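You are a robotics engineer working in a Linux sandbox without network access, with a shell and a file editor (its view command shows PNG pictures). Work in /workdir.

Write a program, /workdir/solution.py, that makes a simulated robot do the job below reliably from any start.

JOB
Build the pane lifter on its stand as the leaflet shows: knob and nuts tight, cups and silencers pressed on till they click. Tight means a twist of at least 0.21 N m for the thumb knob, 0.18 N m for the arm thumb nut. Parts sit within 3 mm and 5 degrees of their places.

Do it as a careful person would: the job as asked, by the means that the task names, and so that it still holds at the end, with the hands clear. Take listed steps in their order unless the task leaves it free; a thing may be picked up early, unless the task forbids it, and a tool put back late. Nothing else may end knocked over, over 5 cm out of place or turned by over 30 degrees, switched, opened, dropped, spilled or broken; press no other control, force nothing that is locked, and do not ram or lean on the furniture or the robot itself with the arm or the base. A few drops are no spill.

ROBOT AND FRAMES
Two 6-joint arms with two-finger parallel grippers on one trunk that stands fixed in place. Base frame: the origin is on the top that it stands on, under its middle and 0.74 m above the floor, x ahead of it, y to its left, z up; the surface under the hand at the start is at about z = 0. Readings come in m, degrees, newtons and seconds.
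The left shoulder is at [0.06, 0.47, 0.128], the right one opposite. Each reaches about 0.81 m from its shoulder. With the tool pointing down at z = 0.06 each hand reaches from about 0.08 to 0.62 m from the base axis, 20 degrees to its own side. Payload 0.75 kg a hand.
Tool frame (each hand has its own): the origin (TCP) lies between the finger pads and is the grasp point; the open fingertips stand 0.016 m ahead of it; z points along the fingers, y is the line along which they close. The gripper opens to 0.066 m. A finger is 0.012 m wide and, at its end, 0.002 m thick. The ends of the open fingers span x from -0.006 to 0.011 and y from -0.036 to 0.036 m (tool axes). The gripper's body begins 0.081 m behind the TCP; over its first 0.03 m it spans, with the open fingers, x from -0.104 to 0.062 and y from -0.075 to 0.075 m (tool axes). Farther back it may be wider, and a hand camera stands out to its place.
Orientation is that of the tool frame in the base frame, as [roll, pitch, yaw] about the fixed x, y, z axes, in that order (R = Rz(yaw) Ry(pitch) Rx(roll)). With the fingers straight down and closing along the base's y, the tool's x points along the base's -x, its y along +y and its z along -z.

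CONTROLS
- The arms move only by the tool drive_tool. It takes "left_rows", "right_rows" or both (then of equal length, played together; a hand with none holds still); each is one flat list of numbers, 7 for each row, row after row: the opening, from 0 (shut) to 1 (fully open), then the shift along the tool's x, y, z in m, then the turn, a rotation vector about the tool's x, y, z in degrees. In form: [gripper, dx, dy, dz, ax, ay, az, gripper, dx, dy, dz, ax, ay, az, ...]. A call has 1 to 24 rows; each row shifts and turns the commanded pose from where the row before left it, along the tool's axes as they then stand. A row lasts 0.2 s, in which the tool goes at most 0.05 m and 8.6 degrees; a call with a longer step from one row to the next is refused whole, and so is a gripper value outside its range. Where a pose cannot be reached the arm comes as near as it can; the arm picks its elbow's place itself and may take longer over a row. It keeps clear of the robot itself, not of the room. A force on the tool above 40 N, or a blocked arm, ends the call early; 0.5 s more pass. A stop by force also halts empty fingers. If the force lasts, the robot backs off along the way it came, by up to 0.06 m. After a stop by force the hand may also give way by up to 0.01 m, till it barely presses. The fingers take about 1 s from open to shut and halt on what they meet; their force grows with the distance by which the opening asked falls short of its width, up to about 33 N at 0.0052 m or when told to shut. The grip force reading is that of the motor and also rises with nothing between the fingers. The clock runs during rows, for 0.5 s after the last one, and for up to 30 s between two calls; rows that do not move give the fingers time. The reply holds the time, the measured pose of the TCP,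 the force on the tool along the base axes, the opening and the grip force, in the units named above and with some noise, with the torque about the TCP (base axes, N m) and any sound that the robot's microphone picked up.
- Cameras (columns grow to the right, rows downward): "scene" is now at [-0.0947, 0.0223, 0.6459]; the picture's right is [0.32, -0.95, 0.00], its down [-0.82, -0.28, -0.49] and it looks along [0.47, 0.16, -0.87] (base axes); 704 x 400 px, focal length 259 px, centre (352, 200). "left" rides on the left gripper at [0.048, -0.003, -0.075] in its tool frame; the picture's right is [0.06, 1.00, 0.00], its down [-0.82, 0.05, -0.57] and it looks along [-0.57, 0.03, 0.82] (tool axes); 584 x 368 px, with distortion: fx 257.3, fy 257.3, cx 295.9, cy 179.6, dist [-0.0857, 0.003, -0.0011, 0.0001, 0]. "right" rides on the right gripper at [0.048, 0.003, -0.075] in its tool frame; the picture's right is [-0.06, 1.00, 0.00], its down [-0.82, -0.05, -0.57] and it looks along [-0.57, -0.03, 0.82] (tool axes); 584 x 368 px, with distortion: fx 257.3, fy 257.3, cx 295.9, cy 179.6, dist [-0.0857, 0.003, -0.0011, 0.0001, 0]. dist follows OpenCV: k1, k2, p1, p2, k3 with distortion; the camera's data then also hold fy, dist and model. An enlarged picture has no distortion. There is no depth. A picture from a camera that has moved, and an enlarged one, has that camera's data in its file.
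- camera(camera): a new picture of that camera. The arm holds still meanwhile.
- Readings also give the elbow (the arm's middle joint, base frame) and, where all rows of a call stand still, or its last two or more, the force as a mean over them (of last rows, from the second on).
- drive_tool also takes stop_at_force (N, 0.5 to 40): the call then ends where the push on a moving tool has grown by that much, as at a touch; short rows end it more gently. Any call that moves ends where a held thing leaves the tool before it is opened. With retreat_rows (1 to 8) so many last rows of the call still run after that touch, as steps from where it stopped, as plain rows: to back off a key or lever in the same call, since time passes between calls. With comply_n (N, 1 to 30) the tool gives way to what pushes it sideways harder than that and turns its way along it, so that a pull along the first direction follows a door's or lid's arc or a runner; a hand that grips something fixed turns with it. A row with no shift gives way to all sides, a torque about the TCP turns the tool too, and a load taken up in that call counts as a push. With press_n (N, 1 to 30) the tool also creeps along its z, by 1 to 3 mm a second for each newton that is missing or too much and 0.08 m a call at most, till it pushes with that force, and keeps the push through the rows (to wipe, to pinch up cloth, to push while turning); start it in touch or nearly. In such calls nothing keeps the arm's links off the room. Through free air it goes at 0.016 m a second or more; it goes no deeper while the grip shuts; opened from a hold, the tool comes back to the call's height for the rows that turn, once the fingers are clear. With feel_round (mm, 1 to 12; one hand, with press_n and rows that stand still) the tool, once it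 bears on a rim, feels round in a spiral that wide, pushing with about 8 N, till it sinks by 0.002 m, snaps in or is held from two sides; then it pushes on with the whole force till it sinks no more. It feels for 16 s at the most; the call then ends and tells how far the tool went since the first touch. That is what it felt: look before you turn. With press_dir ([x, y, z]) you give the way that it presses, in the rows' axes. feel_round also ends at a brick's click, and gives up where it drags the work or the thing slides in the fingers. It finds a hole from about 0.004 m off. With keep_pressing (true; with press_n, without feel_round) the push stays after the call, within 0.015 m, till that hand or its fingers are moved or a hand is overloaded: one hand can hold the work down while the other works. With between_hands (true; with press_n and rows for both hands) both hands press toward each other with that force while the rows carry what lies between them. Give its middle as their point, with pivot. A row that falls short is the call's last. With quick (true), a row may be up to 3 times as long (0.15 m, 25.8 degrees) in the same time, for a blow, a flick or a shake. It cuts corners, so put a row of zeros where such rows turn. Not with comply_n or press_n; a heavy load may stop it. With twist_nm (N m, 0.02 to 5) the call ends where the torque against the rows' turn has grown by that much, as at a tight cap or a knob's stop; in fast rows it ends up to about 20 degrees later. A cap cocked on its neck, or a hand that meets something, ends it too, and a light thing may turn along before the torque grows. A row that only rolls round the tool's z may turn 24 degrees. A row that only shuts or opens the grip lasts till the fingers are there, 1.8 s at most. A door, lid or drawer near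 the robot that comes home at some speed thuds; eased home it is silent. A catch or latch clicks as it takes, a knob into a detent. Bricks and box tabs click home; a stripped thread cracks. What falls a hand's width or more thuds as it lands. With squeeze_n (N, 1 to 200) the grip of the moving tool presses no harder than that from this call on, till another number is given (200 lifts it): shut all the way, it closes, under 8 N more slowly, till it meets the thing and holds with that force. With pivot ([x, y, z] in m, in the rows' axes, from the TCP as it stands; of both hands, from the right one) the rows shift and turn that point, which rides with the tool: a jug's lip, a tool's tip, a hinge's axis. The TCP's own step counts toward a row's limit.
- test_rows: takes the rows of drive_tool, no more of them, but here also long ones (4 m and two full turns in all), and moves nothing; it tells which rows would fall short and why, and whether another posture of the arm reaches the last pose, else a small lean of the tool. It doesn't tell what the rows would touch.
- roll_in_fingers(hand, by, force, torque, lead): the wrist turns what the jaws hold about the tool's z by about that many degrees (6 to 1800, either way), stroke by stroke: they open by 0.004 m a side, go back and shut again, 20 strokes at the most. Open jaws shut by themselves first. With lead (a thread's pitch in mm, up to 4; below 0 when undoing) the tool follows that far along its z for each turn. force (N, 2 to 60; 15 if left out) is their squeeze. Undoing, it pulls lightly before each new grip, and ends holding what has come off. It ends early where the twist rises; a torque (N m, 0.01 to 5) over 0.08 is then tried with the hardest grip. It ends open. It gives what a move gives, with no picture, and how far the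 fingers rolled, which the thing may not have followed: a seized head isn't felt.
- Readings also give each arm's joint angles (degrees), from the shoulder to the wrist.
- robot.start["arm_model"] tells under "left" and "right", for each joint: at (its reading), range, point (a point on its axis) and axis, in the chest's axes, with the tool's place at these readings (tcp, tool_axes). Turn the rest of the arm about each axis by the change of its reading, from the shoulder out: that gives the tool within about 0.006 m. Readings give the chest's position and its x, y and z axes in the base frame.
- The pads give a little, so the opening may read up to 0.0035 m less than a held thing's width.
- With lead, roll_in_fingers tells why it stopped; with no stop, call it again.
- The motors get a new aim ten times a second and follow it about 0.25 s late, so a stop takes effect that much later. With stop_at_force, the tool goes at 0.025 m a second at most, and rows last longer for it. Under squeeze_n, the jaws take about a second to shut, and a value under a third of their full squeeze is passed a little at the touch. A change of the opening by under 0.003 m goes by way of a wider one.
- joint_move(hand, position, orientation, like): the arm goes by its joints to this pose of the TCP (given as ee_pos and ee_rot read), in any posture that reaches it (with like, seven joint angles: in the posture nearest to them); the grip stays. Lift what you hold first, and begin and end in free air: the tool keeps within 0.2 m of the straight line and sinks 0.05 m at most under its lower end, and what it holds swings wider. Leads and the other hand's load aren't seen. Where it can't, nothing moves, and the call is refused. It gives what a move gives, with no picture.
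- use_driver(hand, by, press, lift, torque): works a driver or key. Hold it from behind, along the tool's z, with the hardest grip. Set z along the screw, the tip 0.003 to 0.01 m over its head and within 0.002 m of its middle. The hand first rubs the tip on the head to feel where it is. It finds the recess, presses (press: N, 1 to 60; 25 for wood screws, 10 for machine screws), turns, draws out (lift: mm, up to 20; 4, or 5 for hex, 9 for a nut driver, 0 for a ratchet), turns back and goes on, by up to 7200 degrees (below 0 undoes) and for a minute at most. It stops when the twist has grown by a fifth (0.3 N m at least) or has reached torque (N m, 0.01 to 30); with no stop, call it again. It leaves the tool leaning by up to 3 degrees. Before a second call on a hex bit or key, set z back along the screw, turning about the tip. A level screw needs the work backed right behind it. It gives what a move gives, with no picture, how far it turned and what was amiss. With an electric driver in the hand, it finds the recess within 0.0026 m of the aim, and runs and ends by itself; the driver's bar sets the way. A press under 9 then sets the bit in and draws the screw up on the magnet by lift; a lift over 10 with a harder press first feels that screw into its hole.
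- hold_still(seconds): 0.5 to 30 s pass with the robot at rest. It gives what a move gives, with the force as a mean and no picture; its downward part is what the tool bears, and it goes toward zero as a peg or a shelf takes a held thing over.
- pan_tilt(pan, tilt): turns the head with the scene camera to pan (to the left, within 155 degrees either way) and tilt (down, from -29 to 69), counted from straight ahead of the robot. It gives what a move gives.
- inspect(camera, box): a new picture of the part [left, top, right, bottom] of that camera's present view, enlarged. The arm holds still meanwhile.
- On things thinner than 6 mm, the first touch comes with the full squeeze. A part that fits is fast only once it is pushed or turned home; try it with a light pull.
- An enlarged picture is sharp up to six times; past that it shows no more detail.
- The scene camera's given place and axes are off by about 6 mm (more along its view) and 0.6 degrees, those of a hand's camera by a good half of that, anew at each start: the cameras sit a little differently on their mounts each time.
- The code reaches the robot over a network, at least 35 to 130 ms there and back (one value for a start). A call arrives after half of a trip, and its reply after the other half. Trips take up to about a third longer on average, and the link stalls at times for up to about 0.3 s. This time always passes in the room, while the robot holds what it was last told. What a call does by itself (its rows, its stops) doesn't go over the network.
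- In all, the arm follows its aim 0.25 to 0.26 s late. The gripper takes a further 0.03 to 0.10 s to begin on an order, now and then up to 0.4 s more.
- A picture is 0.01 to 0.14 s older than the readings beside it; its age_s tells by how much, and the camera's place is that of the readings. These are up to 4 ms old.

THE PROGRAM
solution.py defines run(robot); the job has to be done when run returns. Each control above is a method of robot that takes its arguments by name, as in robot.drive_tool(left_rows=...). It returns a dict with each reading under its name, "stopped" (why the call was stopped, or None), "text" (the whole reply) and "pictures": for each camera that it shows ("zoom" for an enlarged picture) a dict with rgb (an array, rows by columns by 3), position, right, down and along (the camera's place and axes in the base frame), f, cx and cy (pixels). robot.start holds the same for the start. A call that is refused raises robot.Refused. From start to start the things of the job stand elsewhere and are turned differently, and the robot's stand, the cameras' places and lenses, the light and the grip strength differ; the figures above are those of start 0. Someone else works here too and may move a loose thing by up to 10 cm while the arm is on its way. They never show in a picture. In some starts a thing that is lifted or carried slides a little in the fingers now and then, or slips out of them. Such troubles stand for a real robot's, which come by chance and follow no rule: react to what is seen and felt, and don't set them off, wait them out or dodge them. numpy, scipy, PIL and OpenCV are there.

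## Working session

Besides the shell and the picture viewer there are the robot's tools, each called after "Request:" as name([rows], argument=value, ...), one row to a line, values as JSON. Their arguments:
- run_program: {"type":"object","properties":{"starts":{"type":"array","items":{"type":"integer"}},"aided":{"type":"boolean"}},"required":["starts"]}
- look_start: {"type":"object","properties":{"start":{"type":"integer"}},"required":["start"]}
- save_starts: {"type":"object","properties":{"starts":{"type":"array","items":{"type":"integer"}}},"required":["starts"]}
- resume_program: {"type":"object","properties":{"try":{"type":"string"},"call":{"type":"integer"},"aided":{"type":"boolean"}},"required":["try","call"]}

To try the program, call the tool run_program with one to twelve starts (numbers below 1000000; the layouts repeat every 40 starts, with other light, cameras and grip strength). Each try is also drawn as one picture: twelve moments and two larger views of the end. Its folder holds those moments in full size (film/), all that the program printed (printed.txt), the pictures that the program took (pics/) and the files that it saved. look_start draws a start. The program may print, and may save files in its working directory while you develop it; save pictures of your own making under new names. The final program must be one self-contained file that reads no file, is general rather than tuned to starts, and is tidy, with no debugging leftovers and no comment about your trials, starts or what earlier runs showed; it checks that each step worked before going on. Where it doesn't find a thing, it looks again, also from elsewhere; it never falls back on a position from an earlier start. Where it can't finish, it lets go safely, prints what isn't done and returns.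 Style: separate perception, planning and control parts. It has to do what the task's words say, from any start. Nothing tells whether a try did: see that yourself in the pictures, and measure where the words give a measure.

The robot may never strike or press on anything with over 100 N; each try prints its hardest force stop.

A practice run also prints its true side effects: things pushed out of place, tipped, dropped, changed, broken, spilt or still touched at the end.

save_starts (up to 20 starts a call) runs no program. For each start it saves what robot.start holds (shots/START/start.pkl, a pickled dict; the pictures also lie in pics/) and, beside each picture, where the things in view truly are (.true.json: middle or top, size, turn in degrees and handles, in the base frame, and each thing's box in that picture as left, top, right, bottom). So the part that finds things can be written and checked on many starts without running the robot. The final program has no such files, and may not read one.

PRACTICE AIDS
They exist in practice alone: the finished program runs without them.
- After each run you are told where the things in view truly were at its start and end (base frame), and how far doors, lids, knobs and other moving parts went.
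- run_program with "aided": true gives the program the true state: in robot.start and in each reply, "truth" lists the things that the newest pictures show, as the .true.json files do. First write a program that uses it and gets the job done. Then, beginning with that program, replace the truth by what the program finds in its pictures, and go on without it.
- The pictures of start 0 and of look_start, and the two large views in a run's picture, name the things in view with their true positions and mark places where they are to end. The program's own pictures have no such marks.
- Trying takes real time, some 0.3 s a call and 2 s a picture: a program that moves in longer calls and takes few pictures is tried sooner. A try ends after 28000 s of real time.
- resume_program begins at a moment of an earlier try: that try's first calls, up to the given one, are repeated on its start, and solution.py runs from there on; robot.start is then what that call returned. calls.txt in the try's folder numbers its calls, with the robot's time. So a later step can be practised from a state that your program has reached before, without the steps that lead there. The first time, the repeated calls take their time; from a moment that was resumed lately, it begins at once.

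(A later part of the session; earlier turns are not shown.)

Request:
run_program(starts=[17,19,49,80,81,82,83,84,85], aided=true)

```text
start 17: the program ran to its end; ended at 1700 s after 1190 calls; force stops 0; side effects: none; picture: runs/038_start17/film.png
truly, at the start (base frame, m): main beam middle [0.144, 0.262, 0.018], turned -86.0 degrees; vacuum ejector middle [0.241, 0.346, 0.011], turned 96.0 degrees; cross arm middle [0.398, 0.239, 0.025], turned 130.0 degrees; buffer sleeve middle [0.436, -0.122, 0.012], turned -114.0 degrees; buffer sleeve middle [0.425, -0.335, 0.012], turned 74.0 degrees; cross arm middle [0.42, 0.384, 0.025], turned -33.0 degrees; buffer sleeve middle [0.282, -0.123, 0.012], turned -96.0 degrees; buffer sleeve middle [0.232, -0.061, 0.012], turned -19.0 degrees; thumb knob middle [0.155, 0.079, 0.01], turned -130.0 degrees; arm thumb nut middle [0.178, -0.217, 0.008], turned 107.0 degrees; exhaust silencer middle [0.304, -0.041, 0.016], turned 101.0 degrees; bellows suction cup middle [0.227, 0.223, 0.016], turned 23.0 degrees; bellows suction cup middle [0.225, -0.006, 0.016], turned -145.0 degrees; arm thumb nut middle [0.354, -0.141, 0.008], turned 161.0 degrees; exhaust silencer middle [0.096, -0.153, 0.016], turned 33.0 degrees; bellows suction cup middle [0.43, -0.267, 0.016], turned 30.0 degrees
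truly, at the end (base frame, m): main beam middle [0.31, 0.08, 0.068], turned -90.0 degrees; vacuum ejector middle [0.311, 0.079, 0.073], turned 90.0 degrees; cross arm middle [0.309, 0.177, 0.087], turned -89.0 degrees; buffer sleeve middle [0.252, -0.017, 0.09], turned 72.0 degrees; buffer sleeve middle [0.371, -0.017, 0.09], turned 14.0 degrees; cross arm middle [0.312, -0.018, 0.087], turned 90.0 degrees; buffer sleeve middle [0.249, 0.175, 0.09], turned -82.0 degrees; buffer sleeve middle [0.37, 0.177, 0.09], turned -78.0 degrees; thumb knob middle [0.31, 0.08, 0.093], turned -46.0 degrees; arm thumb nut middle [0.31, 0.177, 0.082], turned -170.0 degrees; exhaust silencer middle [0.311, 0.038, 0.091], turned 179.0 degrees; bellows suction cup middle [0.369, 0.177, 0.118], turned 83.0 degrees; bellows suction cup middle [0.372, -0.017, 0.118], turned -25.0 degrees; arm thumb nut middle [0.311, -0.017, 0.082], turned -58.0 degrees; exhaust silencer middle [0.31, 0.12, 0.091], turned 53.0 degrees; bellows suction cup middle [0.249, 0.176, 0.118], turned 62.0 degrees
154s c91 Setback: the silencer is not as it was seen
266s c177 Setback: the main beam has not gone on straight
1007s c677 Setback: the fingers closed to 0 mm, which is no silencer
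1052s c712 Setback: the silencer is not as it was seen
1504s c1048 Setback: the near left cup has not gone on straight
1521s c1070 Setback: the near left cup has not gone on straight
1700s c1190 The pane lifter is built.
cpu 184 mem 178

start 19: the program ran to its end; ended at 1878 s after 1317 calls; force stops 0; side effects: none; picture: runs/038_start19/film.png
truly, at the start (base frame, m): main beam middle [0.204, 0.19, 0.018], turned -104.0 degrees; vacuum ejector middle [0.452, 0.369, 0.011], turned 47.0 degrees; cross arm middle [0.51, 0.081, 0.025], turned 31.0 degrees; buffer sleeve middle [0.227, -0.017, 0.012], turned -57.0 degrees; buffer sleeve middle [0.507, -0.433, 0.012], turned -43.0 degrees; cross arm middle [0.409, 0.24, 0.025], turned 98.0 degrees; buffer sleeve middle [0.446, -0.17, 0.012], turned 90.0 degrees; buffer sleeve middle [0.46, -0.044, 0.012], turned 103.0 degrees; thumb knob middle [0.289, -0.133, 0.01], turned 135.0 degrees; arm thumb nut middle [0.537, -0.065, 0.008], turned -166.0 degrees; exhaust silencer middle [0.314, -0.226, 0.016], turned 26.0 degrees; bellows suction cup middle [0.497, -0.305, 0.016], turned -14.0 degrees; bellows suction cup middle [0.313, -0.325, 0.016], turned 17.0 degrees; arm thumb nut middle [0.49, -0.139, 0.008], turned -142.0 degrees; exhaust silencer middle [0.37, -0.194, 0.016], turned 159.0 degrees; bellows suction cup middle [0.428, -0.256, 0.016], turned -89.0 degrees
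truly, at the end (base frame, m): main beam middle [0.36, 0.03, 0.068], turned 90.0 degrees; vacuum ejector middle [0.359, 0.031, 0.073], turned -90.0 degrees; cross arm middle [0.359, -0.067, 0.087], turned 89.0 degrees; buffer sleeve middle [0.419, 0.127, 0.09], turned -59.0 degrees; buffer sleeve middle [0.3, 0.127, 0.09], turned -144.0 degrees; cross arm middle [0.359, 0.127, 0.087], turned -90.0 degrees; buffer sleeve middle [0.419, -0.068, 0.09], turned 29.0 degrees; buffer sleeve middle [0.299, -0.067, 0.09], turned 71.0 degrees; thumb knob middle [0.36, 0.03, 0.093], turned -79.0 degrees; arm thumb nut middle [0.359, -0.067, 0.082], turned 142.0 degrees; exhaust silencer middle [0.359, 0.072, 0.091], turned -80.0 degrees; bellows suction cup middle [0.419, 0.127, 0.118], turned 166.0 degrees; bellows suction cup middle [0.299, -0.066, 0.118], turned -33.0 degrees; arm thumb nut middle [0.36, 0.127, 0.082], turned -45.0 degrees; exhaust silencer middle [0.359, -0.01, 0.091], turned 51.0 degrees; bellows suction cup middle [0.299, 0.127, 0.118], turned 151.0 degrees
227s c161 Setback: the thumb knob is not as it was seen
386s c261 Setback: the left arm was stopped: stopped in row 11 (left hand): the held thing left the tool; the commanded 
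721s c503 Setback: the way to the thumb nut is not clear
1480s c1034 Setback: the near left cup keeps catching
1642s c1153 Setback: the near left cup has not gone on straight
1660s c1172 Setback: the suction cup is not as it was seen
1878s c1317 The pane lifter is built.
cpu 152 mem 166

start 49: the program ran to its end; ended at 494 s after 317 calls; force stops 0; side effects: none; picture: runs/038_start49/film.png
truly, at the start (base frame, m): main beam middle [0.251, 0.384, 0.018], turned -6.0 degrees; vacuum ejector middle [0.501, 0.47, 0.011], turned -25.0 degrees; cross arm middle [0.423, 0.275, 0.025], turned 84.0 degrees; buffer sleeve middle [0.232, -0.163, 0.012], turned -71.0 degrees; buffer sleeve middle [0.204, 0.072, 0.012], turned -43.0 degrees; cross arm middle [0.342, 0.548, 0.025], turned 75.0 degrees; buffer sleeve middle [0.359, -0.184, 0.012], turned 160.0 degrees; buffer sleeve middle [0.263, 0.02, 0.012], turned 122.0 degrees; thumb knob middle [0.463, 0.162, 0.01], turned 6.0 degrees; arm thumb nut middle [0.403, -0.095, 0.008], turned 164.0 degrees; exhaust silencer middle [0.312, -0.183, 0.016], turned 99.0 degrees; bellows suction cup middle [0.253, 0.235, 0.016], turned -162.0 degrees; bellows suction cup middle [0.578, -0.292, 0.016], turned 170.0 degrees; arm thumb nut middle [0.28, -0.25, 0.008], turned 41.0 degrees; exhaust silencer middle [0.436, -0.019, 0.016], turned -93.0 degrees; bellows suction cup middle [0.613, -0.144, 0.016], turned -121.0 degrees
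truly, at the end (base frame, m): main beam middle [0.36, 0.129, 0.068], turned 90.0 degrees; vacuum ejector middle [0.359, 0.129, 0.073], turned 90.0 degrees; cross arm middle [0.367, 0.234, 0.025], turned 102.0 degrees; buffer sleeve middle [0.232, -0.163, 0.012], turned -71.0 degrees; buffer sleeve middle [0.204, 0.072, 0.012], turned -43.0 degrees; cross arm middle [0.361, 0.226, 0.087], turned 90.0 degrees; buffer sleeve middle [0.359, -0.184, 0.012], turned 160.0 degrees; buffer sleeve middle [0.263, 0.02, 0.012], turned 122.0 degrees; thumb knob middle [0.36, 0.13, 0.093], turned 89.0 degrees; arm thumb nut middle [0.403, -0.095, 0.008], turned 164.0 degrees; exhaust silencer middle [0.312, -0.183, 0.016], turned 99.0 degrees; bellows suction cup middle [0.253, 0.235, 0.016], turned -162.0 degrees; bellows suction cup middle [0.578, -0.292, 0.016], turned 170.0 degrees; arm thumb nut middle [0.28, -0.25, 0.008], turned 41.0 degrees; exhaust silencer middle [0.436, -0.019, 0.016], turned -93.0 degrees; bellows suction cup middle [0.613, -0.144, 0.016], turned -121.0 degrees
95s c48 Setback: the left arm was stopped: stopped in row 15 (left hand): the held thing left the tool; the commanded 
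449s c282 Setback: there is no way to take a cross arm
453s c285 Setback: there is no way to take a cross arm
454s c287 Setback: there is no way to take a cross arm
457s c289 Setback: there is no way to take a cross arm
458s c291 Setback: there is no way to take a cross arm
460s c293 Setback: there is no way to take a cross arm
462s c295 Setback: there is no way to take a cross arm
464s c297 Setback: there is no way to take a cross arm
466s c299 Setback: there is no way to take a cross arm
468s c301 Setback: there is no way to take a cross arm
470s c303 Setback: there is no way to take a cross arm
472s c305 Setback: there is no way to take a cross arm
474s c307 Setback: there is no way to take a cross arm
476s c309 Setback: there is no way to take a cross arm
479s c311 Setback: there is no way to take a cross arm
481s c313 Setback: there is no way to take a cross arm
483s c315 Stopping: the right cross arm would not go on
494s c317 Not done: right cross arm, left thumb nut, right thumb nut, left silencer, right silencer, far left sleeve, ne
cpu 57 mem 169

start 80: the program ran to its end; ended at 744 s after 598 calls; force stops 0; side effects: none; picture: runs/038_start80/film.png
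truly, at the start (base frame, m): main beam middle [0.145, 0.222, 0.018], turned 86.0 degrees; vacuum ejector middle [0.374, 0.522, 0.011], turned 156.0 degrees; cross arm middle [0.273, 0.279, 0.025], turned 71.0 degrees; buffer sleeve middle [0.243, 0.215, 0.012], turned -53.0 degrees; buffer sleeve middle [0.187, 0.01, 0.012], turned -57.0 degrees; cross arm middle [0.416, 0.401, 0.025], turned -94.0 degrees; buffer sleeve middle [0.153, -0.116, 0.012], turned -128.0 degrees; buffer sleeve middle [0.393, -0.07, 0.012], turned 33.0 degrees; thumb knob middle [0.305, -0.303, 0.01], turned -144.0 degrees; arm thumb nut middle [0.319, -0.102, 0.008], turned -72.0 degrees; exhaust silencer middle [0.09, -0.243, 0.016], turned 66.0 degrees; bellows suction cup middle [0.282, -0.201, 0.016], turned 81.0 degrees; bellows suction cup middle [0.377, -0.208, 0.016], turned -33.0 degrees; arm thumb nut middle [0.386, -0.141, 0.008], turned 142.0 degrees; exhaust silencer middle [0.367, -0.03, 0.016], turned -77.0 degrees; bellows suction cup middle [0.634, -0.216, 0.016], turned -55.0 degrees
truly, at the end (base frame, m): main beam middle [0.154, 0.214, 0.018], turned 82.0 degrees; vacuum ejector middle [0.449, 0.337, 0.011], turned 145.0 degrees; cross arm middle [0.281, 0.229, 0.025], turned -67.0 degrees; buffer sleeve middle [0.323, 0.337, 0.012], turned -5.0 degrees; buffer sleeve middle [0.187, 0.01, 0.012], turned -57.0 degrees; cross arm middle [0.416, 0.403, 0.025], turned -94.0 degrees; buffer sleeve middle [0.153, -0.116, 0.012], turned -128.0 degrees; buffer sleeve middle [0.393, -0.07, 0.012], turned 33.0 degrees; thumb knob middle [0.208, -0.217, 0.01], turned 47.0 degrees; arm thumb nut middle [0.319, -0.102, 0.008], turned -72.0 degrees; exhaust silencer middle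 [0.221, 0.117, 0.016], turned -132.0 degrees; bellows suction cup middle [0.282, -0.201, 0.016], turned 81.0 degrees; bellows suction cup middle [0.377, -0.208, 0.016], turned -33.0 degrees; arm thumb nut middle [0.367, -0.169, 0.008], turned 149.0 degrees; exhaust silencer middle [0.367, -0.03, 0.016], turned -77.0 degrees; bellows suction cup middle [0.125, -0.042, 0.016], turned -105.0 degrees
ejector c70 ok 2; beam c123 ok 0; sleeve c152 ok 4; cup c228 ok 10; knob c414 ok 0; cup c434 ok 2; arm c493 ok 2; arm c551 ok 0; nut c580 ok 0
cpu 117 mem 173

start 81: the program ran to its end; ended at 629 s after 420 calls; force stops 0; side effects: none; picture: runs/038_start81/film.png
truly, at the start (base frame, m): main beam middle [0.052, 0.273, 0.018], turned -113.0 degrees; vacuum ejector middle [0.431, 0.462, 0.011], turned 52.0 degrees; cross arm middle [0.225, 0.225, 0.025], turned 98.0 degrees; buffer sleeve middle [0.279, -0.322, 0.012], turned 124.0 degrees; buffer sleeve middle [0.118, -0.034, 0.012], turned 125.0 degrees; cross arm middle [0.353, 0.363, 0.025], turned -94.0 degrees; buffer sleeve middle [0.204, -0.439, 0.012], turned 6.0 degrees; buffer sleeve middle [0.382, -0.407, 0.012], turned -171.0 degrees; thumb knob middle [0.202, -0.09, 0.01], turned 177.0 degrees; arm thumb nut middle [0.515, -0.304, 0.008], turned -133.0 degrees; exhaust silencer middle [0.318, -0.071, 0.016], turned 79.0 degrees; bellows suction cup middle [0.144, 0.045, 0.016], turned 131.0 degrees; bellows suction cup middle [0.382, 0.04, 0.016], turned 131.0 degrees; arm thumb nut middle [0.1, -0.107, 0.008], turned -178.0 degrees; exhaust silencer middle [0.214, -0.204, 0.016], turned 110.0 degrees; bellows suction cup middle [0.413, -0.099, 0.016], turned -44.0 degrees
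truly, at the end (base frame, m): main beam middle [0.103, 0.174, 0.018], turned -105.0 degrees; vacuum ejector middle [0.447, 0.322, 0.011], turned 61.0 degrees; cross arm middle [0.23, 0.228, 0.025], turned 100.0 degrees; buffer sleeve middle [0.279, -0.322, 0.012], turned 124.0 degrees; buffer sleeve middle [0.163, -0.072, 0.012], turned 11.0 degrees; cross arm middle [0.359, 0.353, 0.025], turned -97.0 degrees; buffer sleeve middle [0.204, -0.439, 0.012], turned 6.0 degrees; buffer sleeve middle [0.382, -0.407, 0.012], turned -171.0 degrees; thumb knob middle [0.196, -0.09, 0.01], turned 143.0 degrees; arm thumb nut middle [0.537, -0.339, 0.008], turned -165.0 degrees; exhaust silencer middle [0.218, -0.139, 0.016], turned 142.0 degrees; bellows suction cup middle [0.144, 0.045, 0.016], turned 131.0 degrees; bellows suction cup middle [0.382, 0.04, 0.016], turned 131.0 degrees; arm thumb nut middle [0.101, -0.105, 0.008], turned 176.0 degrees; exhaust silencer middle [0.286, 0.162, 0.016], turned 164.0 degrees; bellows suction cup middle [0.413, -0.099, 0.016], turned -44.0 degrees
ejector c47 ok 0; nut c74 ok 0; cup c99 ok 6; beam c208 ok 4; nut c288 ok 0; sleeve c304 ok 0; arm c323 ok 0; silencer c350 ok 0; arm c370 ok 0; knob c397 ok 1
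cpu 103 mem 170

start 82: the program ran to its end; ended at 579 s after 434 calls; force stops 0; side effects: none; picture: runs/038_start82/film.png
truly, at the start (base frame, m): main beam middle [0.115, 0.253, 0.018], turned 177.0 degrees; vacuum ejector middle [0.441, 0.345, 0.011], turned -64.0 degrees; cross arm middle [0.389, 0.489, 0.025], turned -95.0 degrees; buffer sleeve middle [0.329, -0.034, 0.012], turned 180.0 degrees; buffer sleeve middle [0.201, 0.174, 0.012], turned -13.0 degrees; cross arm middle [0.27, 0.511, 0.025], turned -7.0 degrees; buffer sleeve middle [0.113, -0.2, 0.012], turned 32.0 degrees; buffer sleeve middle [0.437, -0.125, 0.012], turned 139.0 degrees; thumb knob middle [0.568, -0.278, 0.01], turned 122.0 degrees; arm thumb nut middle [0.259, -0.301, 0.008], turned 95.0 degrees; exhaust silencer middle [0.492, -0.308, 0.016], turned -19.0 degrees; bellows suction cup middle [0.449, 0.224, 0.016], turned 66.0 degrees; bellows suction cup middle [0.237, -0.001, 0.016], turned -163.0 degrees; arm thumb nut middle [0.486, -0.017, 0.008], turned 39.0 degrees; exhaust silencer middle [0.36, -0.087, 0.016], turned -65.0 degrees; bellows suction cup middle [0.408, 0.002, 0.016], turned 146.0 degrees
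truly, at the end (base frame, m): 
cup c52 ok 0; knob c82 ok 0; arm c110 STUCK; ejector c198 ok 0; nut c226 ok 0; sleeve c245 ok 2; cup c289 ok 1; nut c323 ok 0; arm c351 ok 0; silencer c380 ok 0; beam c398 ok 1
cpu 135 mem 171

start 83: the program ran to its end; ended at 747 s after 512 calls; force stops 0; side effects: none; picture: runs/038_start83/film.png
truly, at the start (base frame, m): main beam middle [0.155, 0.277, 0.018], turned 90.0 degrees; vacuum ejector middle [0.294, 0.438, 0.011], turned -82.0 degrees; cross arm middle [0.543, 0.257, 0.025], turned 151.0 degrees; buffer sleeve middle [0.375, -0.042, 0.012], turned -106.0 degrees; buffer sleeve middle [0.327, -0.244, 0.012], turned -83.0 degrees; cross arm middle [0.371, 0.292, 0.025], turned -67.0 degrees; buffer sleeve middle [0.579, -0.238, 0.012], turned -52.0 degrees; buffer sleeve middle [0.637, -0.298, 0.012], turned 157.0 degrees; thumb knob middle [0.398, -0.179, 0.01], turned -55.0 degrees; arm thumb nut middle [0.512, -0.022, 0.008], turned -35.0 degrees; exhaust silencer middle [0.263, -0.055, 0.016], turned -50.0 degrees; bellows suction cup middle [0.413, 0.202, 0.016], turned -68.0 degrees; bellows suction cup middle [0.392, -0.328, 0.016], turned -179.0 degrees; arm thumb nut middle [0.533, 0.058, 0.008], turned 97.0 degrees; exhaust silencer middle [0.427, -0.261, 0.016], turned 49.0 degrees; bellows suction cup middle [0.182, 0.017, 0.016], turned -127.0 degrees
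truly, at the end (base frame, m): main beam middle [0.22, 0.209, 0.018], turned 89.0 degrees; vacuum ejector middle [0.473, 0.179, 0.011], turned -36.0 degrees; cross arm middle [0.543, 0.257, 0.025], turned 151.0 degrees; buffer sleeve middle [0.375, -0.042, 0.012], turned -106.0 degrees; buffer sleeve middle [0.327, -0.244, 0.012], turned -83.0 degrees; cross arm middle [0.395, 0.267, 0.025], turned -34.0 degrees; buffer sleeve middle [0.576, -0.238, 0.012], turned -48.0 degrees; buffer sleeve middle [0.609, -0.234, 0.012], turned 145.0 degrees; thumb knob middle [0.143, -0.04, 0.01], turned -114.0 degrees; arm thumb nut middle [0.512, -0.022, 0.008], turned -35.0 degrees; exhaust silencer middle [0.263, -0.055, 0.016], turned -50.0 degrees; bellows suction cup middle [0.418, 0.179, 0.014], turned -46.0 degrees; bellows suction cup middle [0.392, -0.328, 0.016], turned -179.0 degrees; arm thumb nut middle [0.591, 0.018, 0.008], turned -21.0 degrees; exhaust silencer middle [0.321, 0.354, 0.016], turned -82.0 degrees; bellows suction cup middle [0.402, 0.396, 0.016], turned 72.0 degrees
ejector c64 ok 0; sleeve c84 STUCK; nut c177 ok 1; silencer c224 ok 2; cup c274 ok 2; cup c330 ok 2; beam c391 ok 0; knob c419 ok 2; arm c463 ok 0; arm c493 ok 0
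cpu 141 mem 167

start 84: the program ran to its end; ended at 897 s after 594 calls; force stops 0; side effects: none; picture: runs/038_start84/film.png
truly, at the start (base frame, m): main beam middle [0.152, 0.116, 0.018], turned 60.0 degrees; vacuum ejector middle [0.363, 0.454, 0.011], turned 151.0 degrees; cross arm middle [0.364, 0.175, 0.025], turned -175.0 degrees; buffer sleeve middle [0.156, -0.074, 0.012], turned -79.0 degrees; buffer sleeve middle [0.054, -0.341, 0.012], turned -40.0 degrees; cross arm middle [0.196, 0.314, 0.025], turned 156.0 degrees; buffer sleeve middle [0.2, -0.199, 0.012], turned -35.0 degrees; buffer sleeve middle [0.362, -0.242, 0.012], turned -103.0 degrees; thumb knob middle [0.328, -0.325, 0.01], turned 119.0 degrees; arm thumb nut middle [0.254, -0.306, 0.008], turned -32.0 degrees; exhaust silencer middle [0.206, -0.284, 0.016], turned -129.0 degrees; bellows suction cup middle [0.122, -0.182, 0.016], turned -129.0 degrees; bellows suction cup middle [0.189, -0.405, 0.016], turned -107.0 degrees; arm thumb nut middle [0.135, -0.286, 0.008], turned -24.0 degrees; exhaust silencer middle [0.381, -0.048, 0.016], turned -32.0 degrees; bellows suction cup middle [0.448, -0.446, 0.016], turned -28.0 degrees
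truly, at the end (base frame, m): main beam middle [0.171, 0.088, 0.018], turned 61.0 degrees; vacuum ejector middle [0.396, 0.133, 0.011], turned 85.0 degrees; cross arm middle [0.361, 0.175, 0.025], turned -178.0 degrees; buffer sleeve middle [0.156, -0.074, 0.012], turned -79.0 degrees; buffer sleeve middle [0.054, -0.341, 0.012], turned -40.0 degrees; cross arm middle [0.265, 0.107, 0.025], turned 114.0 degrees; buffer sleeve middle [0.325, 0.359, 0.012], turned 104.0 degrees; buffer sleeve middle [0.362, -0.242, 0.012], turned -103.0 degrees; thumb knob middle [0.376, -0.329, 0.01], turned 174.0 degrees; arm thumb nut middle [0.139, 0.176, 0.012], turned 180.0 degrees; exhaust silencer middle [0.206, -0.284, 0.016], turned -129.0 degrees; bellows suction cup middle [0.084, 0.18, 0.016], turned 89.0 degrees; bellows suction cup middle [0.189, -0.405, 0.016], turned -107.0 degrees; arm thumb nut middle [0.135, -0.286, 0.008], turned -24.0 degrees; exhaust silencer middle [0.381, -0.048, 0.016], turned -32.0 degrees; bellows suction cup middle [0.448, -0.446, 0.016], turned -28.0 degrees
sleeve c52 ok 2; knob c101 ok 0; beam c129 ok 0; nut c157 ok 0; ejector c186 ok 0; cup c205 ok 4; arm c280 ok 0; cup c320 LOST
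cpu 147 mem 173

start 85: the program ran to its end; ended at 706 s after 521 calls; force stops 0; side effects: none; picture: runs/038_start85/film.png
truly, at the start (base frame, m): main beam middle [0.115, 0.154, 0.018], turned -90.0 degrees; vacuum ejector middle [0.274, 0.438, 0.011], turned 159.0 degrees; cross arm middle [0.215, 0.369, 0.025], turned 87.0 degrees; buffer sleeve middle [0.201, -0.32, 0.012], turned -100.0 degrees; buffer sleeve middle [0.275, -0.079, 0.012], turned 97.0 degrees; cross arm middle [0.304, 0.26, 0.025], turned -60.0 degrees; buffer sleeve middle [0.366, -0.2, 0.012], turned 7.0 degrees; buffer sleeve middle [0.167, 0.102, 0.012], turned -35.0 degrees; thumb knob middle [0.369, -0.025, 0.01], turned 73.0 degrees; arm thumb nut middle [0.195, -0.016, 0.008], turned -105.0 degrees; exhaust silencer middle [0.28, -0.173, 0.016], turned -172.0 degrees; bellows suction cup middle [0.262, -0.242, 0.016], turned -31.0 degrees; bellows suction cup middle [0.116, -0.312, 0.016], turned -58.0 degrees; arm thumb nut middle [0.149, -0.1, 0.008], turned 155.0 degrees; exhaust silencer middle [0.25, -0.334, 0.016], turned -33.0 degrees; bellows suction cup middle [0.273, -0.008, 0.016], turned -37.0 degrees
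truly, at the end (base frame, m): 
knob c55 ok 0; sleeve c84 ok 2; cup c136 ok 1; arm c167 ok 0; cup c197 ok 8; nut c329 ok 0; arm c346 ok 0; beam c375 ok 0; silencer c403 ok 3; ejector c469 ok 0; nut c502 ok 0
cpu 137 mem 175
```

```bash
cd /workdir; ls; wc -l parts/*.py; ls runs | tail -30
```

```text
build.py
dev
parts
parts_037
pics
runs
shots
solution.py
src
start0
   276 parts/a_geom.py
   262 parts/b_models.py
   370 parts/c_vision.py
   393 parts/d_world.py
   464 parts/e_plan.py
   151 parts/f_control.py
   495 parts/g_job.py
  2411 total
036_start10
036_start12
036_start2
036_start3
036_start4
036_start5
036_start6
036_start7
036_start9
037_start0
037_start12
037_start13
037_start14
037_start17
037_start19
037_start41
037_start43
037_start47
037_start49
037_start50
037_start8
038_start17
038_start19
038_start49
038_start80
038_start81
038_start82
038_start83
038_start84
038_start85
```

```bash
cd /workdir; cat parts/g_job.py
```

```text
# ======================================================================================
# The job
# ======================================================================================

class Unfinished(Exception):
    """The job cannot be brought to its end."""


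class Scout:
    """Moves the arms through free air and takes the pictures that the world model needs."""

    TABLE = np.array([(0, 0.45, 0), (0, -0.45, 0), (0.3, 0.68, 0), (0.3, -0.68, 0), (0.72, 0.6, 0), (0.72, -0.6, 0)])

    def __init__(self, robot, world, planner):
        self.world, self.planner, self.link = world, planner, Link(robot, world)
        self.hands = {arm: Hand(self.link, arm) for arm in world.arms.values()}
        self.parked = set()

    def travel(self, arm, goal):
        route = self.planner.route(arm, goal)
        if route is None:
            raise Setback(f"the {arm.side} arm has no clear route")
        self.parked.discard(arm)
        self.hands[arm].follow(route)

    def park(self, but=None):
        for arm in self.hands:
            if arm is not but and arm not in self.parked:
                self.travel(arm, self.planner.parking(arm))
                self.parked.add(arm)

    def go(self, arm, goal):
        """Takes one arm to a pose, with the other out of its way."""
        self.park(but=arm)
        self.travel(arm, goal)

    def look(self, arm, around=False):
        """Takes a picture with the hand's camera and returns the known things in it; `around` also seeks new ones."""
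        view = self.link.picture(arm.side)
        found = self.world.observe(view, arm)
        if around:
            self.world.discover(view, arm)
        return found

    def visit(self, arm, point, roll=0.0, distance=0.23):
        """Looks at a point from above, if the arm can get there."""
        goal = self.planner.viewpoint(arm, point, roll * DEGREE, distance)
        if goal is None:
            return {}
        try:
            self.hands[arm].opening = FULL_OPENING
            self.go(arm, goal)
        except Setback as setback:
            print(f"No view from there: {setback}")
            return {}
        return self.look(arm, around=True)

    def nearest_arm(self, point):
        return min(self.hands, key=lambda arm: np.linalg.norm(point - arm.linkage.shoulder))

    def scan(self, pan=0, tilt=58):
        """Looks over the table with the scene camera, at the whole and then at enlarged tiles."""
        self.park()
        self.link.move("pan_tilt", pan=pan, tilt=tilt)
        whole = self.link.picture("scene")
        self.world.observe(whole)
        for kinds in ([LEAFLET], [STAND], [BEAM, EJECTOR, CROSS_ARM]):
            self.world.discover(whole, kinds=kinds)
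        corners = whole.project(apply(inverse(whole.given_pose), self.TABLE))
        size, low, high = whole.size / 3, np.maximum(corners.min(0), 0), np.minimum(corners.max(0), whole.size)
        columns, rows = np.ceil((high - low - size) / (size - 0.13 * whole.focal)).astype(int) + 1
        for top in np.linspace(low[1], high[1] - size[1], rows):
            for left in np.linspace(low[0], high[0] - size[0], columns):
                tile = self.link.picture("scene", (left, top, left + size[0], top + size[1]))
                self.world.observe(tile)
                self.world.discover(tile)

    def calibrate(self, stand):
        """Learns each arm's errors from views of the stand and the table in several postures."""
        for arm in sorted(self.hands, key=lambda arm: arm.linkage.shoulder[1]):
            side = np.sign(arm.linkage.shoulder[1])
            for roll in (0, 90 * side, -90 * side):
                self.visit(arm, stand.middle(), roll)
            self.visit(arm, np.array([0.2, 0.24 * side, 0]), -150 * side)
            self.visit(arm, np.array([0.4, 0.36 * side, 0]))
        self.world.settle()

    def search(self, is_found):
        """Looks in ever more ways until the test holds."""
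        stands = [stand.pose() for stand in self.world.things(STAND)]
        points = [apply(pose, (x, y, 0)) for pose in stands for x in (0.09, -0.09) for y in (0.09, -0.09)]
        points += [np.array([x, y, 0]) for y in (-0.5, -0.25, 0, 0.25, 0.5) for x in (0.15, 0.35, 0.55)]
        looks = [partial(self.scan, 0, 58), partial(self.scan, 30, 50), partial(self.scan, -30, 50)]
        looks += [partial(self.visit, self.nearest_arm(point), point, roll) for roll in (0, 160) for point in points]
        for look in looks:
            if is_found():
                return True
            look()
        return is_found()


class Job:
    """Fills the places in the leaflet's order, and tries each step anew after a setback."""

    ACTIONS = 16                     # the most picks, deliveries and repairs for one place
    OFFSETS = np.array([(0, 0), (0, 0), (9, 0), (-4.5, 8), (-4.5, -8), (-14, 0), (7, 12), (7, -12)]) * 0.1 * MM
    GRIPPED = ((0.8, 0.3, 0.8), (0.8, 1, 0.4))                          # how far things may move, in mm and degrees
    NUDGED = (np.array([0.3, 0.3, 0.1]), np.array([0.15, 0.15, 0.3]))
    SEATED = (np.array([1, 1, 1.2]), np.array([1, 1, 1.5]))

    def __init__(self, robot):
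        self.world = World(robot.start)
        self.stand, self.places = leaflet_order()
        self.planner = Planner(self.world, self.places)
        self.scout = Scout(robot, self.world, self.planner)
        self.hands, self.link = self.scout.hands, self.scout.link
        self.deliveries = 0          # how often the held part has been brought somewhere in vain

    def work(self):
        if not self.scout.search(lambda: self.world.things(STAND)):
            raise Unfinished("the stand was not found")
        self.stand.body = self.world.things(STAND)[0]
        self.scout.calibrate(self.stand.body)
        self.scout.search(self.world.is_complete)
        self.clear_site()
        for place in self.places:
            self.fill(place)

    def finish(self):
        """Sets down whatever is held, takes the hands away and tells what is not done."""
        for arm in self.hands:
            for _ in range(3):
                if arm.held:
                    self.attempt(self.bring, arm, True)
        for _ in range(3):
            self.attempt(self.scout.park)
        missing = [place.name for place in self.places if not place.is_done]
        print("Not done: " + ", ".join(missing) if missing else "The pane lifter is built.")

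    def first_place(self, kind):
        return min((place for place in self.places if place.kind is kind), key=lambda place: place.is_done)

    def holder(self):
        return next((arm for arm in self.hands if arm.held), None)

    def clear_site(self):
        """Sets aside the parts that the growing lifter would cover."""
        for body in self.world.things(state="loose"):
            for _ in range(3):
                if self.holder() is None and body in self.world.bodies and self.planner.is_in_the_way(body):
                    self.attempt(self.fetch, self.first_place(body.kind), [body], True)
                if self.holder():
                    self.attempt(self.bring, self.holder(), True)

    def fill(self, place):
        for _ in range(self.ACTIONS):
            arm = self.holder()
            if arm is not None:
                self.attempt(self.bring, arm, arm.held.kind is not place.kind or self.deliveries >= 2)
            elif place.body:
                self.attempt(self.mend, place)
            elif self.scout.search(lambda: self.world.things(place.kind, "loose")):
                self.attempt(self.fetch, place, self.world.things(place.kind, "loose"))
            else:
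                raise Unfinished(f"no part was found for the {place.name}")
            if place.is_done:
                return
        raise Unfinished(f"the {place.name} would not go on")

    # Setbacks --------------------------------------------------------------------------

    def attempt(self, action, *arguments):
        known = len(self.world.bodies)
        try:
            action(*arguments)
        except Setback as setback:
            print(f"Setback: {setback}")
            try:
                for arm in self.hands:
                    if arm not in self.scout.parked:
                        self.back_off(arm)
                if len(self.world.bodies) < known:
                    self.scout.scan()
            except Setback as further:
                print(f"Setback while backing off: {further}")

    def back_off(self, arm):
        """Notes what a hand has lost, opens it if it is empty and lifts it clear."""
        hand = self.hands[arm]
        hand.relax()
        if arm.held and not self.still_holds(arm):
            self.world.forget(arm.held)
        if arm.held is None and hand.opening == 0:
            hand.set_opening(arm.width + FINGER_GAP)
        if arm.tool()[2, 3] < 0.16:
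            self.rise(arm, max(0.11 - arm.tool()[2, 3], 0.045))
        self.scout.look(arm, around=True)

    def mend(self, place):
        """Looks anew at a part that was left unfinished at its place; screws it on, accepts it or takes it off."""
        body, arm = place.body, self.planner.taker(place)[1]
        for spread, roll in ((1, 0), (2, 90), (4, -90)):
            self.world.move(body, place.base.body, place.local, "mounted", spread ** 2 * scatter(*self.SEATED))
            self.world.estimate.loosen(body, scatter(UP * place.thread / MM, 0))
            if body in self.scout.visit(arm, body.middle(), roll, 0.17):
                break
        else:
            place.body = None
            self.world.forget(body)
            raise Setback(f"the {place.name} is not at its place")
        aside, height, _ = place.misfit(body)
        if place.twist and aside < 3 * MM and height < place.thread + 2 * MM:
            self.resume_screwing(arm, place)
        elif self.link.has_clicked if place.clicks else place.is_filled():
            place.is_done = True
        else:
            place.body = None
            self.world.move(body, None, body.pose(), "loose", scatter(1, 1))
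            self.fetch(place, [body])

    # Small moves -----------------------------------------------------------------------

    def rise(self, arm, height, way=UP):
        line = self.planner.line(arm, arm.tool(), shifted(arm.tool(), way * height))
        if any(joints is None for joints in line):
            raise Setback(f"the {arm.side} arm cannot rise")
        self.hands[arm].follow([line])

    def aim(self, arm, delivery, height):
        return self.planner.carrying(arm, delivery.goal(height))

    def lower(self, arm, delivery, start, end, gently):
        """Lowers the held part from one height to another or till it rests, in short steps down to `gently`."""
        hand, goal, lag = self.hands[arm], start, 0.0
        while goal > end and lag < 2.5 * MM and not self.link.has_clicked:
            goal = max(goal - (2 * MM if goal > gently or goal < end + 5 * MM else 4 * MM), end)
            lag = -hand.step(self.aim(arm, delivery, goal))[2]
            if lag > 2.5 * MM and goal > end and not self.link.has_clicked:
                lag = -hand.step(self.aim(arm, delivery, goal), push=3)[2]

    def let_go(self, arm, opening):
        self.hands[arm].relax()
        self.hands[arm].set_opening(opening)

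    def still_holds(self, arm):
        return arm.width > arm.held.grip.width * 0.6

    def check_load(self, arm):
        """Measures how the held part lies in the fingers, where it may have slid. False if it cannot be made out."""
        body = arm.held
        if not self.still_holds(arm):
            raise Setback(f"the {body.kind.name} has slipped out of the fingers")
        self.world.let_slide(body, 1)
        match = self.scout.look(arm).get(body)
        if match and match.quality > 0.62:
            return True
        self.world.refind(self.link.picture(arm.side), arm)
        return body in self.scout.look(arm)

    # Taking a part ---------------------------------------------------------------------

    def fetch(self, place, bodies, aside=False):
        grasp = self.planner.fetch(place, bodies, aside)
        if grasp is None:
            for body in bodies:
                self.scout.visit(self.scout.nearest_arm(body.middle()), body.middle(), 0, 0.18)
            raise Setback(f"there is no way to take a {place.kind.name}")
        self.pick(grasp)

    def pick(self, grasp):
        arm, body, hand = grasp.arm, grasp.body, self.hands[grasp.arm]
        kind, grip = body.kind, body.grip

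        def tool_at(height):
            return self.planner.near(arm, shifted(body.pose() @ grasp.local, grasp.way * height))

        self.planner.failures.setdefault(body, []).append(tool_at(0)[:3, :3])
        hand.opening = grip.opening
        self.scout.go(arm, tool_at(self.planner.HOVER))
        self.sight(arm, body)
        if not self.planner.is_clear(grasp):
            raise Setback(f"the way to the {kind.name} is not clear")
        for height in (28 * MM, 15 * MM, 5 * MM):
            hand.step(tool_at(height))
        self.sight(arm, body)
        hand.reach(tool_at(0), 0.7 * MM)
        hand.relax()
        hand.set_opening(0)
        if abs(arm.width - grip.width) > 2.5 * MM + 0.06 * grip.width:
            self.world.unsettle(body)
            raise Setback(f"the fingers closed to {arm.width / MM:.0f} mm, which is no {kind.name}")
        held = in_fingers(grip, inverse(arm.tool()) @ body.pose())
        self.world.move(body, arm.fingers, held, "held", grip.scatter(*self.GRIPPED))
        self.deliveries = 0
        self.rise(arm, self.planner.HOVER, self.planner.way_out(grasp))
        del self.planner.failures[body]

    def sight(self, arm, body):
        """Makes sure by a close look that a loose part is where and what it was taken for."""
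        found = self.scout.look(arm, around=True)
        if body in self.world.bodies and body not in found:
            self.world.unsettle(body)
            found = self.scout.look(arm)
        if body not in found or body not in self.world.bodies:
            if body in self.world.bodies:
                self.world.forget(body)
                self.scout.look(arm, around=True)
            raise Setback(f"the {body.kind.name} is not as it was seen")

    # Bringing it somewhere -------------------------------------------------------------

    def bring(self, arm, aside):
        self.deliveries += 1
        self.link.has_clicked = False
        delivery = self.planner.deliver(arm, self.first_place(arm.held.kind), arm.held.grip, arm.held.local, aside)[1]
        if delivery is None:
            raise Setback(f"there is nowhere to bring the {arm.held.kind.name}")
        if delivery.place:
            self.mount(arm, delivery)
        else:
            self.put_down(arm, delivery)

    def put_down(self, arm, delivery):
        body = arm.held
        self.scout.go(arm, self.aim(arm, delivery, self.planner.HOVER))
        self.check_load(arm)
        self.scout.look(arm, around=True)
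        if Space(self.world).around(body.kind.shape, delivery.pose) < 8 * MM:
            raise Setback("the chosen spot on the table is taken")
        self.hands[arm].step(self.aim(arm, delivery, 20 * MM))
        self.hands[arm].reach(self.aim(arm, delivery, 7 * MM), 1 * MM, tries=2)
        self.lower(arm, delivery, 7 * MM, -3 * MM, 0)
        self.let_go(arm, arm.width + 6 * MM if delivery.spills else body.grip.opening)
        if delivery.spills:
            self.world.forget(body)
            self.rise(arm, self.planner.HOVER, -arm.tool()[:3, 2])
            self.scout.visit(arm, delivery.pose[:3, 3], 0, 0.2)
            return
        body.rest, body.detail = delivery.rest, 0.0
        pose = shifted(delivery.pose, (body.pose() - delivery.pose)[:3, 3] * (1, 1, 0))
        spread = table_scatter(body.kind.rests[body.rest], (3, 3, 0.3), (0.4, 0.4, 4))
        self.world.move(body, None, pose, "loose", spread)
        self.rise(arm, self.planner.HOVER)
        self.sight(arm, body)

    def mount(self, arm, delivery):
        place, body = delivery.place, arm.held
        for other in self.world.things(state="mounted"):
            self.world.estimate.loosen(other, scatter(*self.NUDGED))
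        self.scout.go(arm, self.aim(arm, delivery, place.entries[0] + 30 * MM))
        if not self.check_load(arm):
            raise Setback(f"the {body.kind.name} cannot be made out in the fingers")
        try:
            self.insert(arm, delivery)
        except Setback:
            self.hands[arm].relax()
            if not self.still_holds(arm):
                self.seat(place, body)
            raise
        self.seat(place, body)
        if place.twist:
            self.screw(arm, place)
        else:
            self.let_go(arm, place.kind.grip().opening)
        self.confirm(arm, place)

    def seat(self, place, body):
        place.body, body.rest = body, "upright"
        self.world.move(body, place.base.body, place.local, "mounted", scatter(*self.SEATED))

    def confirm(self, arm, place):
        """Lifts the open hand off a part and sees whether that sits in its place."""
        self.rise(arm, self.planner.HOVER)
        is_seen = place.body in self.scout.look(arm)
        place.is_done = self.link.has_clicked if place.clicks else is_seen and place.is_filled()
        if not place.is_done:
            raise Setback(f"the {place.name} does not seem to sit right")

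    # Putting it on ---------------------------------------------------------------------

    def insert(self, arm, delivery):
        """Brings the held part down to its seat or its thread, and presses it home if it is one that clicks."""
        place = delivery.place
        self.hands[arm].step(self.aim(arm, delivery, place.entries[0] + 14 * MM))
        ends = [entry + 3 * MM for entry in place.entries[1:]] + [place.thread - 2 * MM]
        for entry, end in zip(place.entries, ends):
            enough = max(end + 4 * MM, entry - 4 * MM if place.clicks else entry - 8 * MM if place.kind is SLEEVE else 0)
            self.enter(arm, delivery, entry, end, enough)
        if not self.link.has_clicked:
            self.check_load(arm)
            aside, height, angle = place.misfit(arm.held)
            if aside > 4 * MM or height > enough + 1 * MM or angle > 10 * DEGREE:
                raise Setback(f"the {place.name} has not gone on straight")
        if place.clicks:
            self.press(arm, delivery)

    def enter(self, arm, delivery, entry, end, enough):
        """Lowers the held part past a height at which it may catch, and tries a little to the side where it does."""
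        hand, place = self.hands[arm], delivery.place
        is_free = entry == place.entries[0]
        for delivery.offset in self.OFFSETS:
            hand.reach(self.aim(arm, delivery, entry + 4 * MM), 0.8 * MM, tries=3 if is_free else 1)
            self.world.let_slide(arm.held, 0.33)
            self.scout.look(arm)
            hand.reach(self.aim(arm, delivery, entry + 2.5 * MM), 0.4 * MM, tries=4 if is_free else 1)
            self.lower(arm, delivery, entry + 2.5 * MM, end, entry - 4 * MM)
            if place.misfit(arm.held)[1] > enough and not self.link.has_clicked:
                self.feel(arm, delivery, entry, end)
            if place.misfit(arm.held)[1] < enough or self.link.has_clicked:
                return
            hand.relax()
        raise Setback(f"the {place.name} keeps catching")

    def feel(self, arm, delivery, entry, end):
        """Rubs a part that has caught in growing circles, and follows it down where it drops in."""
        place = delivery.place
        caught = place.misfit(arm.held)[1]
        if caught > entry + 3 * MM:
            raise Setback(f"something is in the way of the {place.name}")
        for radius in (1.8 * MM, 3 * MM):
            self.hands[arm].rub(radius)
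            height = place.misfit(arm.held)[1]
            if height < caught - 1.3 * MM:
                delivery.offset = (arm.held.pose() - place.seat())[:2, 3]
                self.lower(arm, delivery, height, end, entry - 4 * MM)
                return

    def press(self, arm, delivery):
        """Presses ever harder, with some rubbing in between, till the part clicks."""
        for pushes in ((6, 12, 18), (12, 24)):
            for push in pushes:
                if not self.link.has_clicked:
                    self.hands[arm].step(self.aim(arm, delivery, -1 * MM), push=push)
            if not self.link.has_clicked:
                self.hands[arm].rub(1.5 * MM)
        if not self.link.has_clicked:
            raise Setback(f"the {delivery.place.name} does not click")

    def screw(self, arm, place):
        """Turns the gripped part on stroke by stroke until it is tight, and lets go of it."""
        hand, stroke = self.hands[arm], self.planner.STROKE
        for _ in range(14):
            is_tight = not hand.roll(stroke, twist=0.1) and self.tighten(hand, place)
            self.let_go(arm, place.kind.grip().opening)
            if is_tight:
                return
            hand.roll(-stroke)
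            self.regrip(arm, place)
        raise Setback(f"the {place.name} does not get tight")

    def regrip(self, arm, place):
        hand, goal = self.hands[arm], self.planner.screwing(arm, place, heading(arm.tool()) + math.pi)
        error = goal[:3, 3] - arm.tool()[:3, 3]
        if np.hypot(*error[:2]) > 1.5 * MM or abs(error[2]) > 2.5 * MM:
            hand.reach(goal, 1 * MM, 1.8 * MM)
            hand.relax()
        hand.set_opening(0)
        if abs(arm.width - place.kind.grip().width) > 4 * MM:
            raise Setback(f"the fingers have missed the {place.name}")

    def tighten(self, hand, place):
        """Turns on in small steps. True once the twist is well over what is asked, or the fingers slip above it."""
        twists = [0.0]
        while len(twists) < 26 and hand.aim[5] < self.planner.STROKE + 8 * DEGREE:
            hand.roll(hand.aim[5] + 3 * DEGREE)
            twists.append(hand.twist() - place.twist)
            if np.mean(twists[-2:]) > 0.11 or sum(twist > 0.05 for twist in twists) > 8:
                return True
        return False

    def resume_screwing(self, arm, place):
        hand, out = self.hands[arm], place.seat()[:3, 3] - arm.linkage.shoulder

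        def tool_at(height):
            return self.planner.near(arm, shifted(self.planner.screwing(arm, place, math.atan2(out[1], out[0])), UP * height))

        hand.opening = place.kind.grip().opening
        self.scout.go(arm, tool_at(self.planner.HOVER))
        self.scout.look(arm)
        for height in (28 * MM, 15 * MM, 5 * MM):
            hand.step(tool_at(height))
        self.regrip(arm, place)
        hand.step(arm.tool(), push=4)
        self.seat(place, place.body)
        self.screw(arm, place)
        self.confirm(arm, place)


def run(robot):
    job = Job(robot)
    try:
        job.work()
    except (Unfinished, Setback) as reason:
        print(f"Stopping: {reason}")
    job.finish()
```

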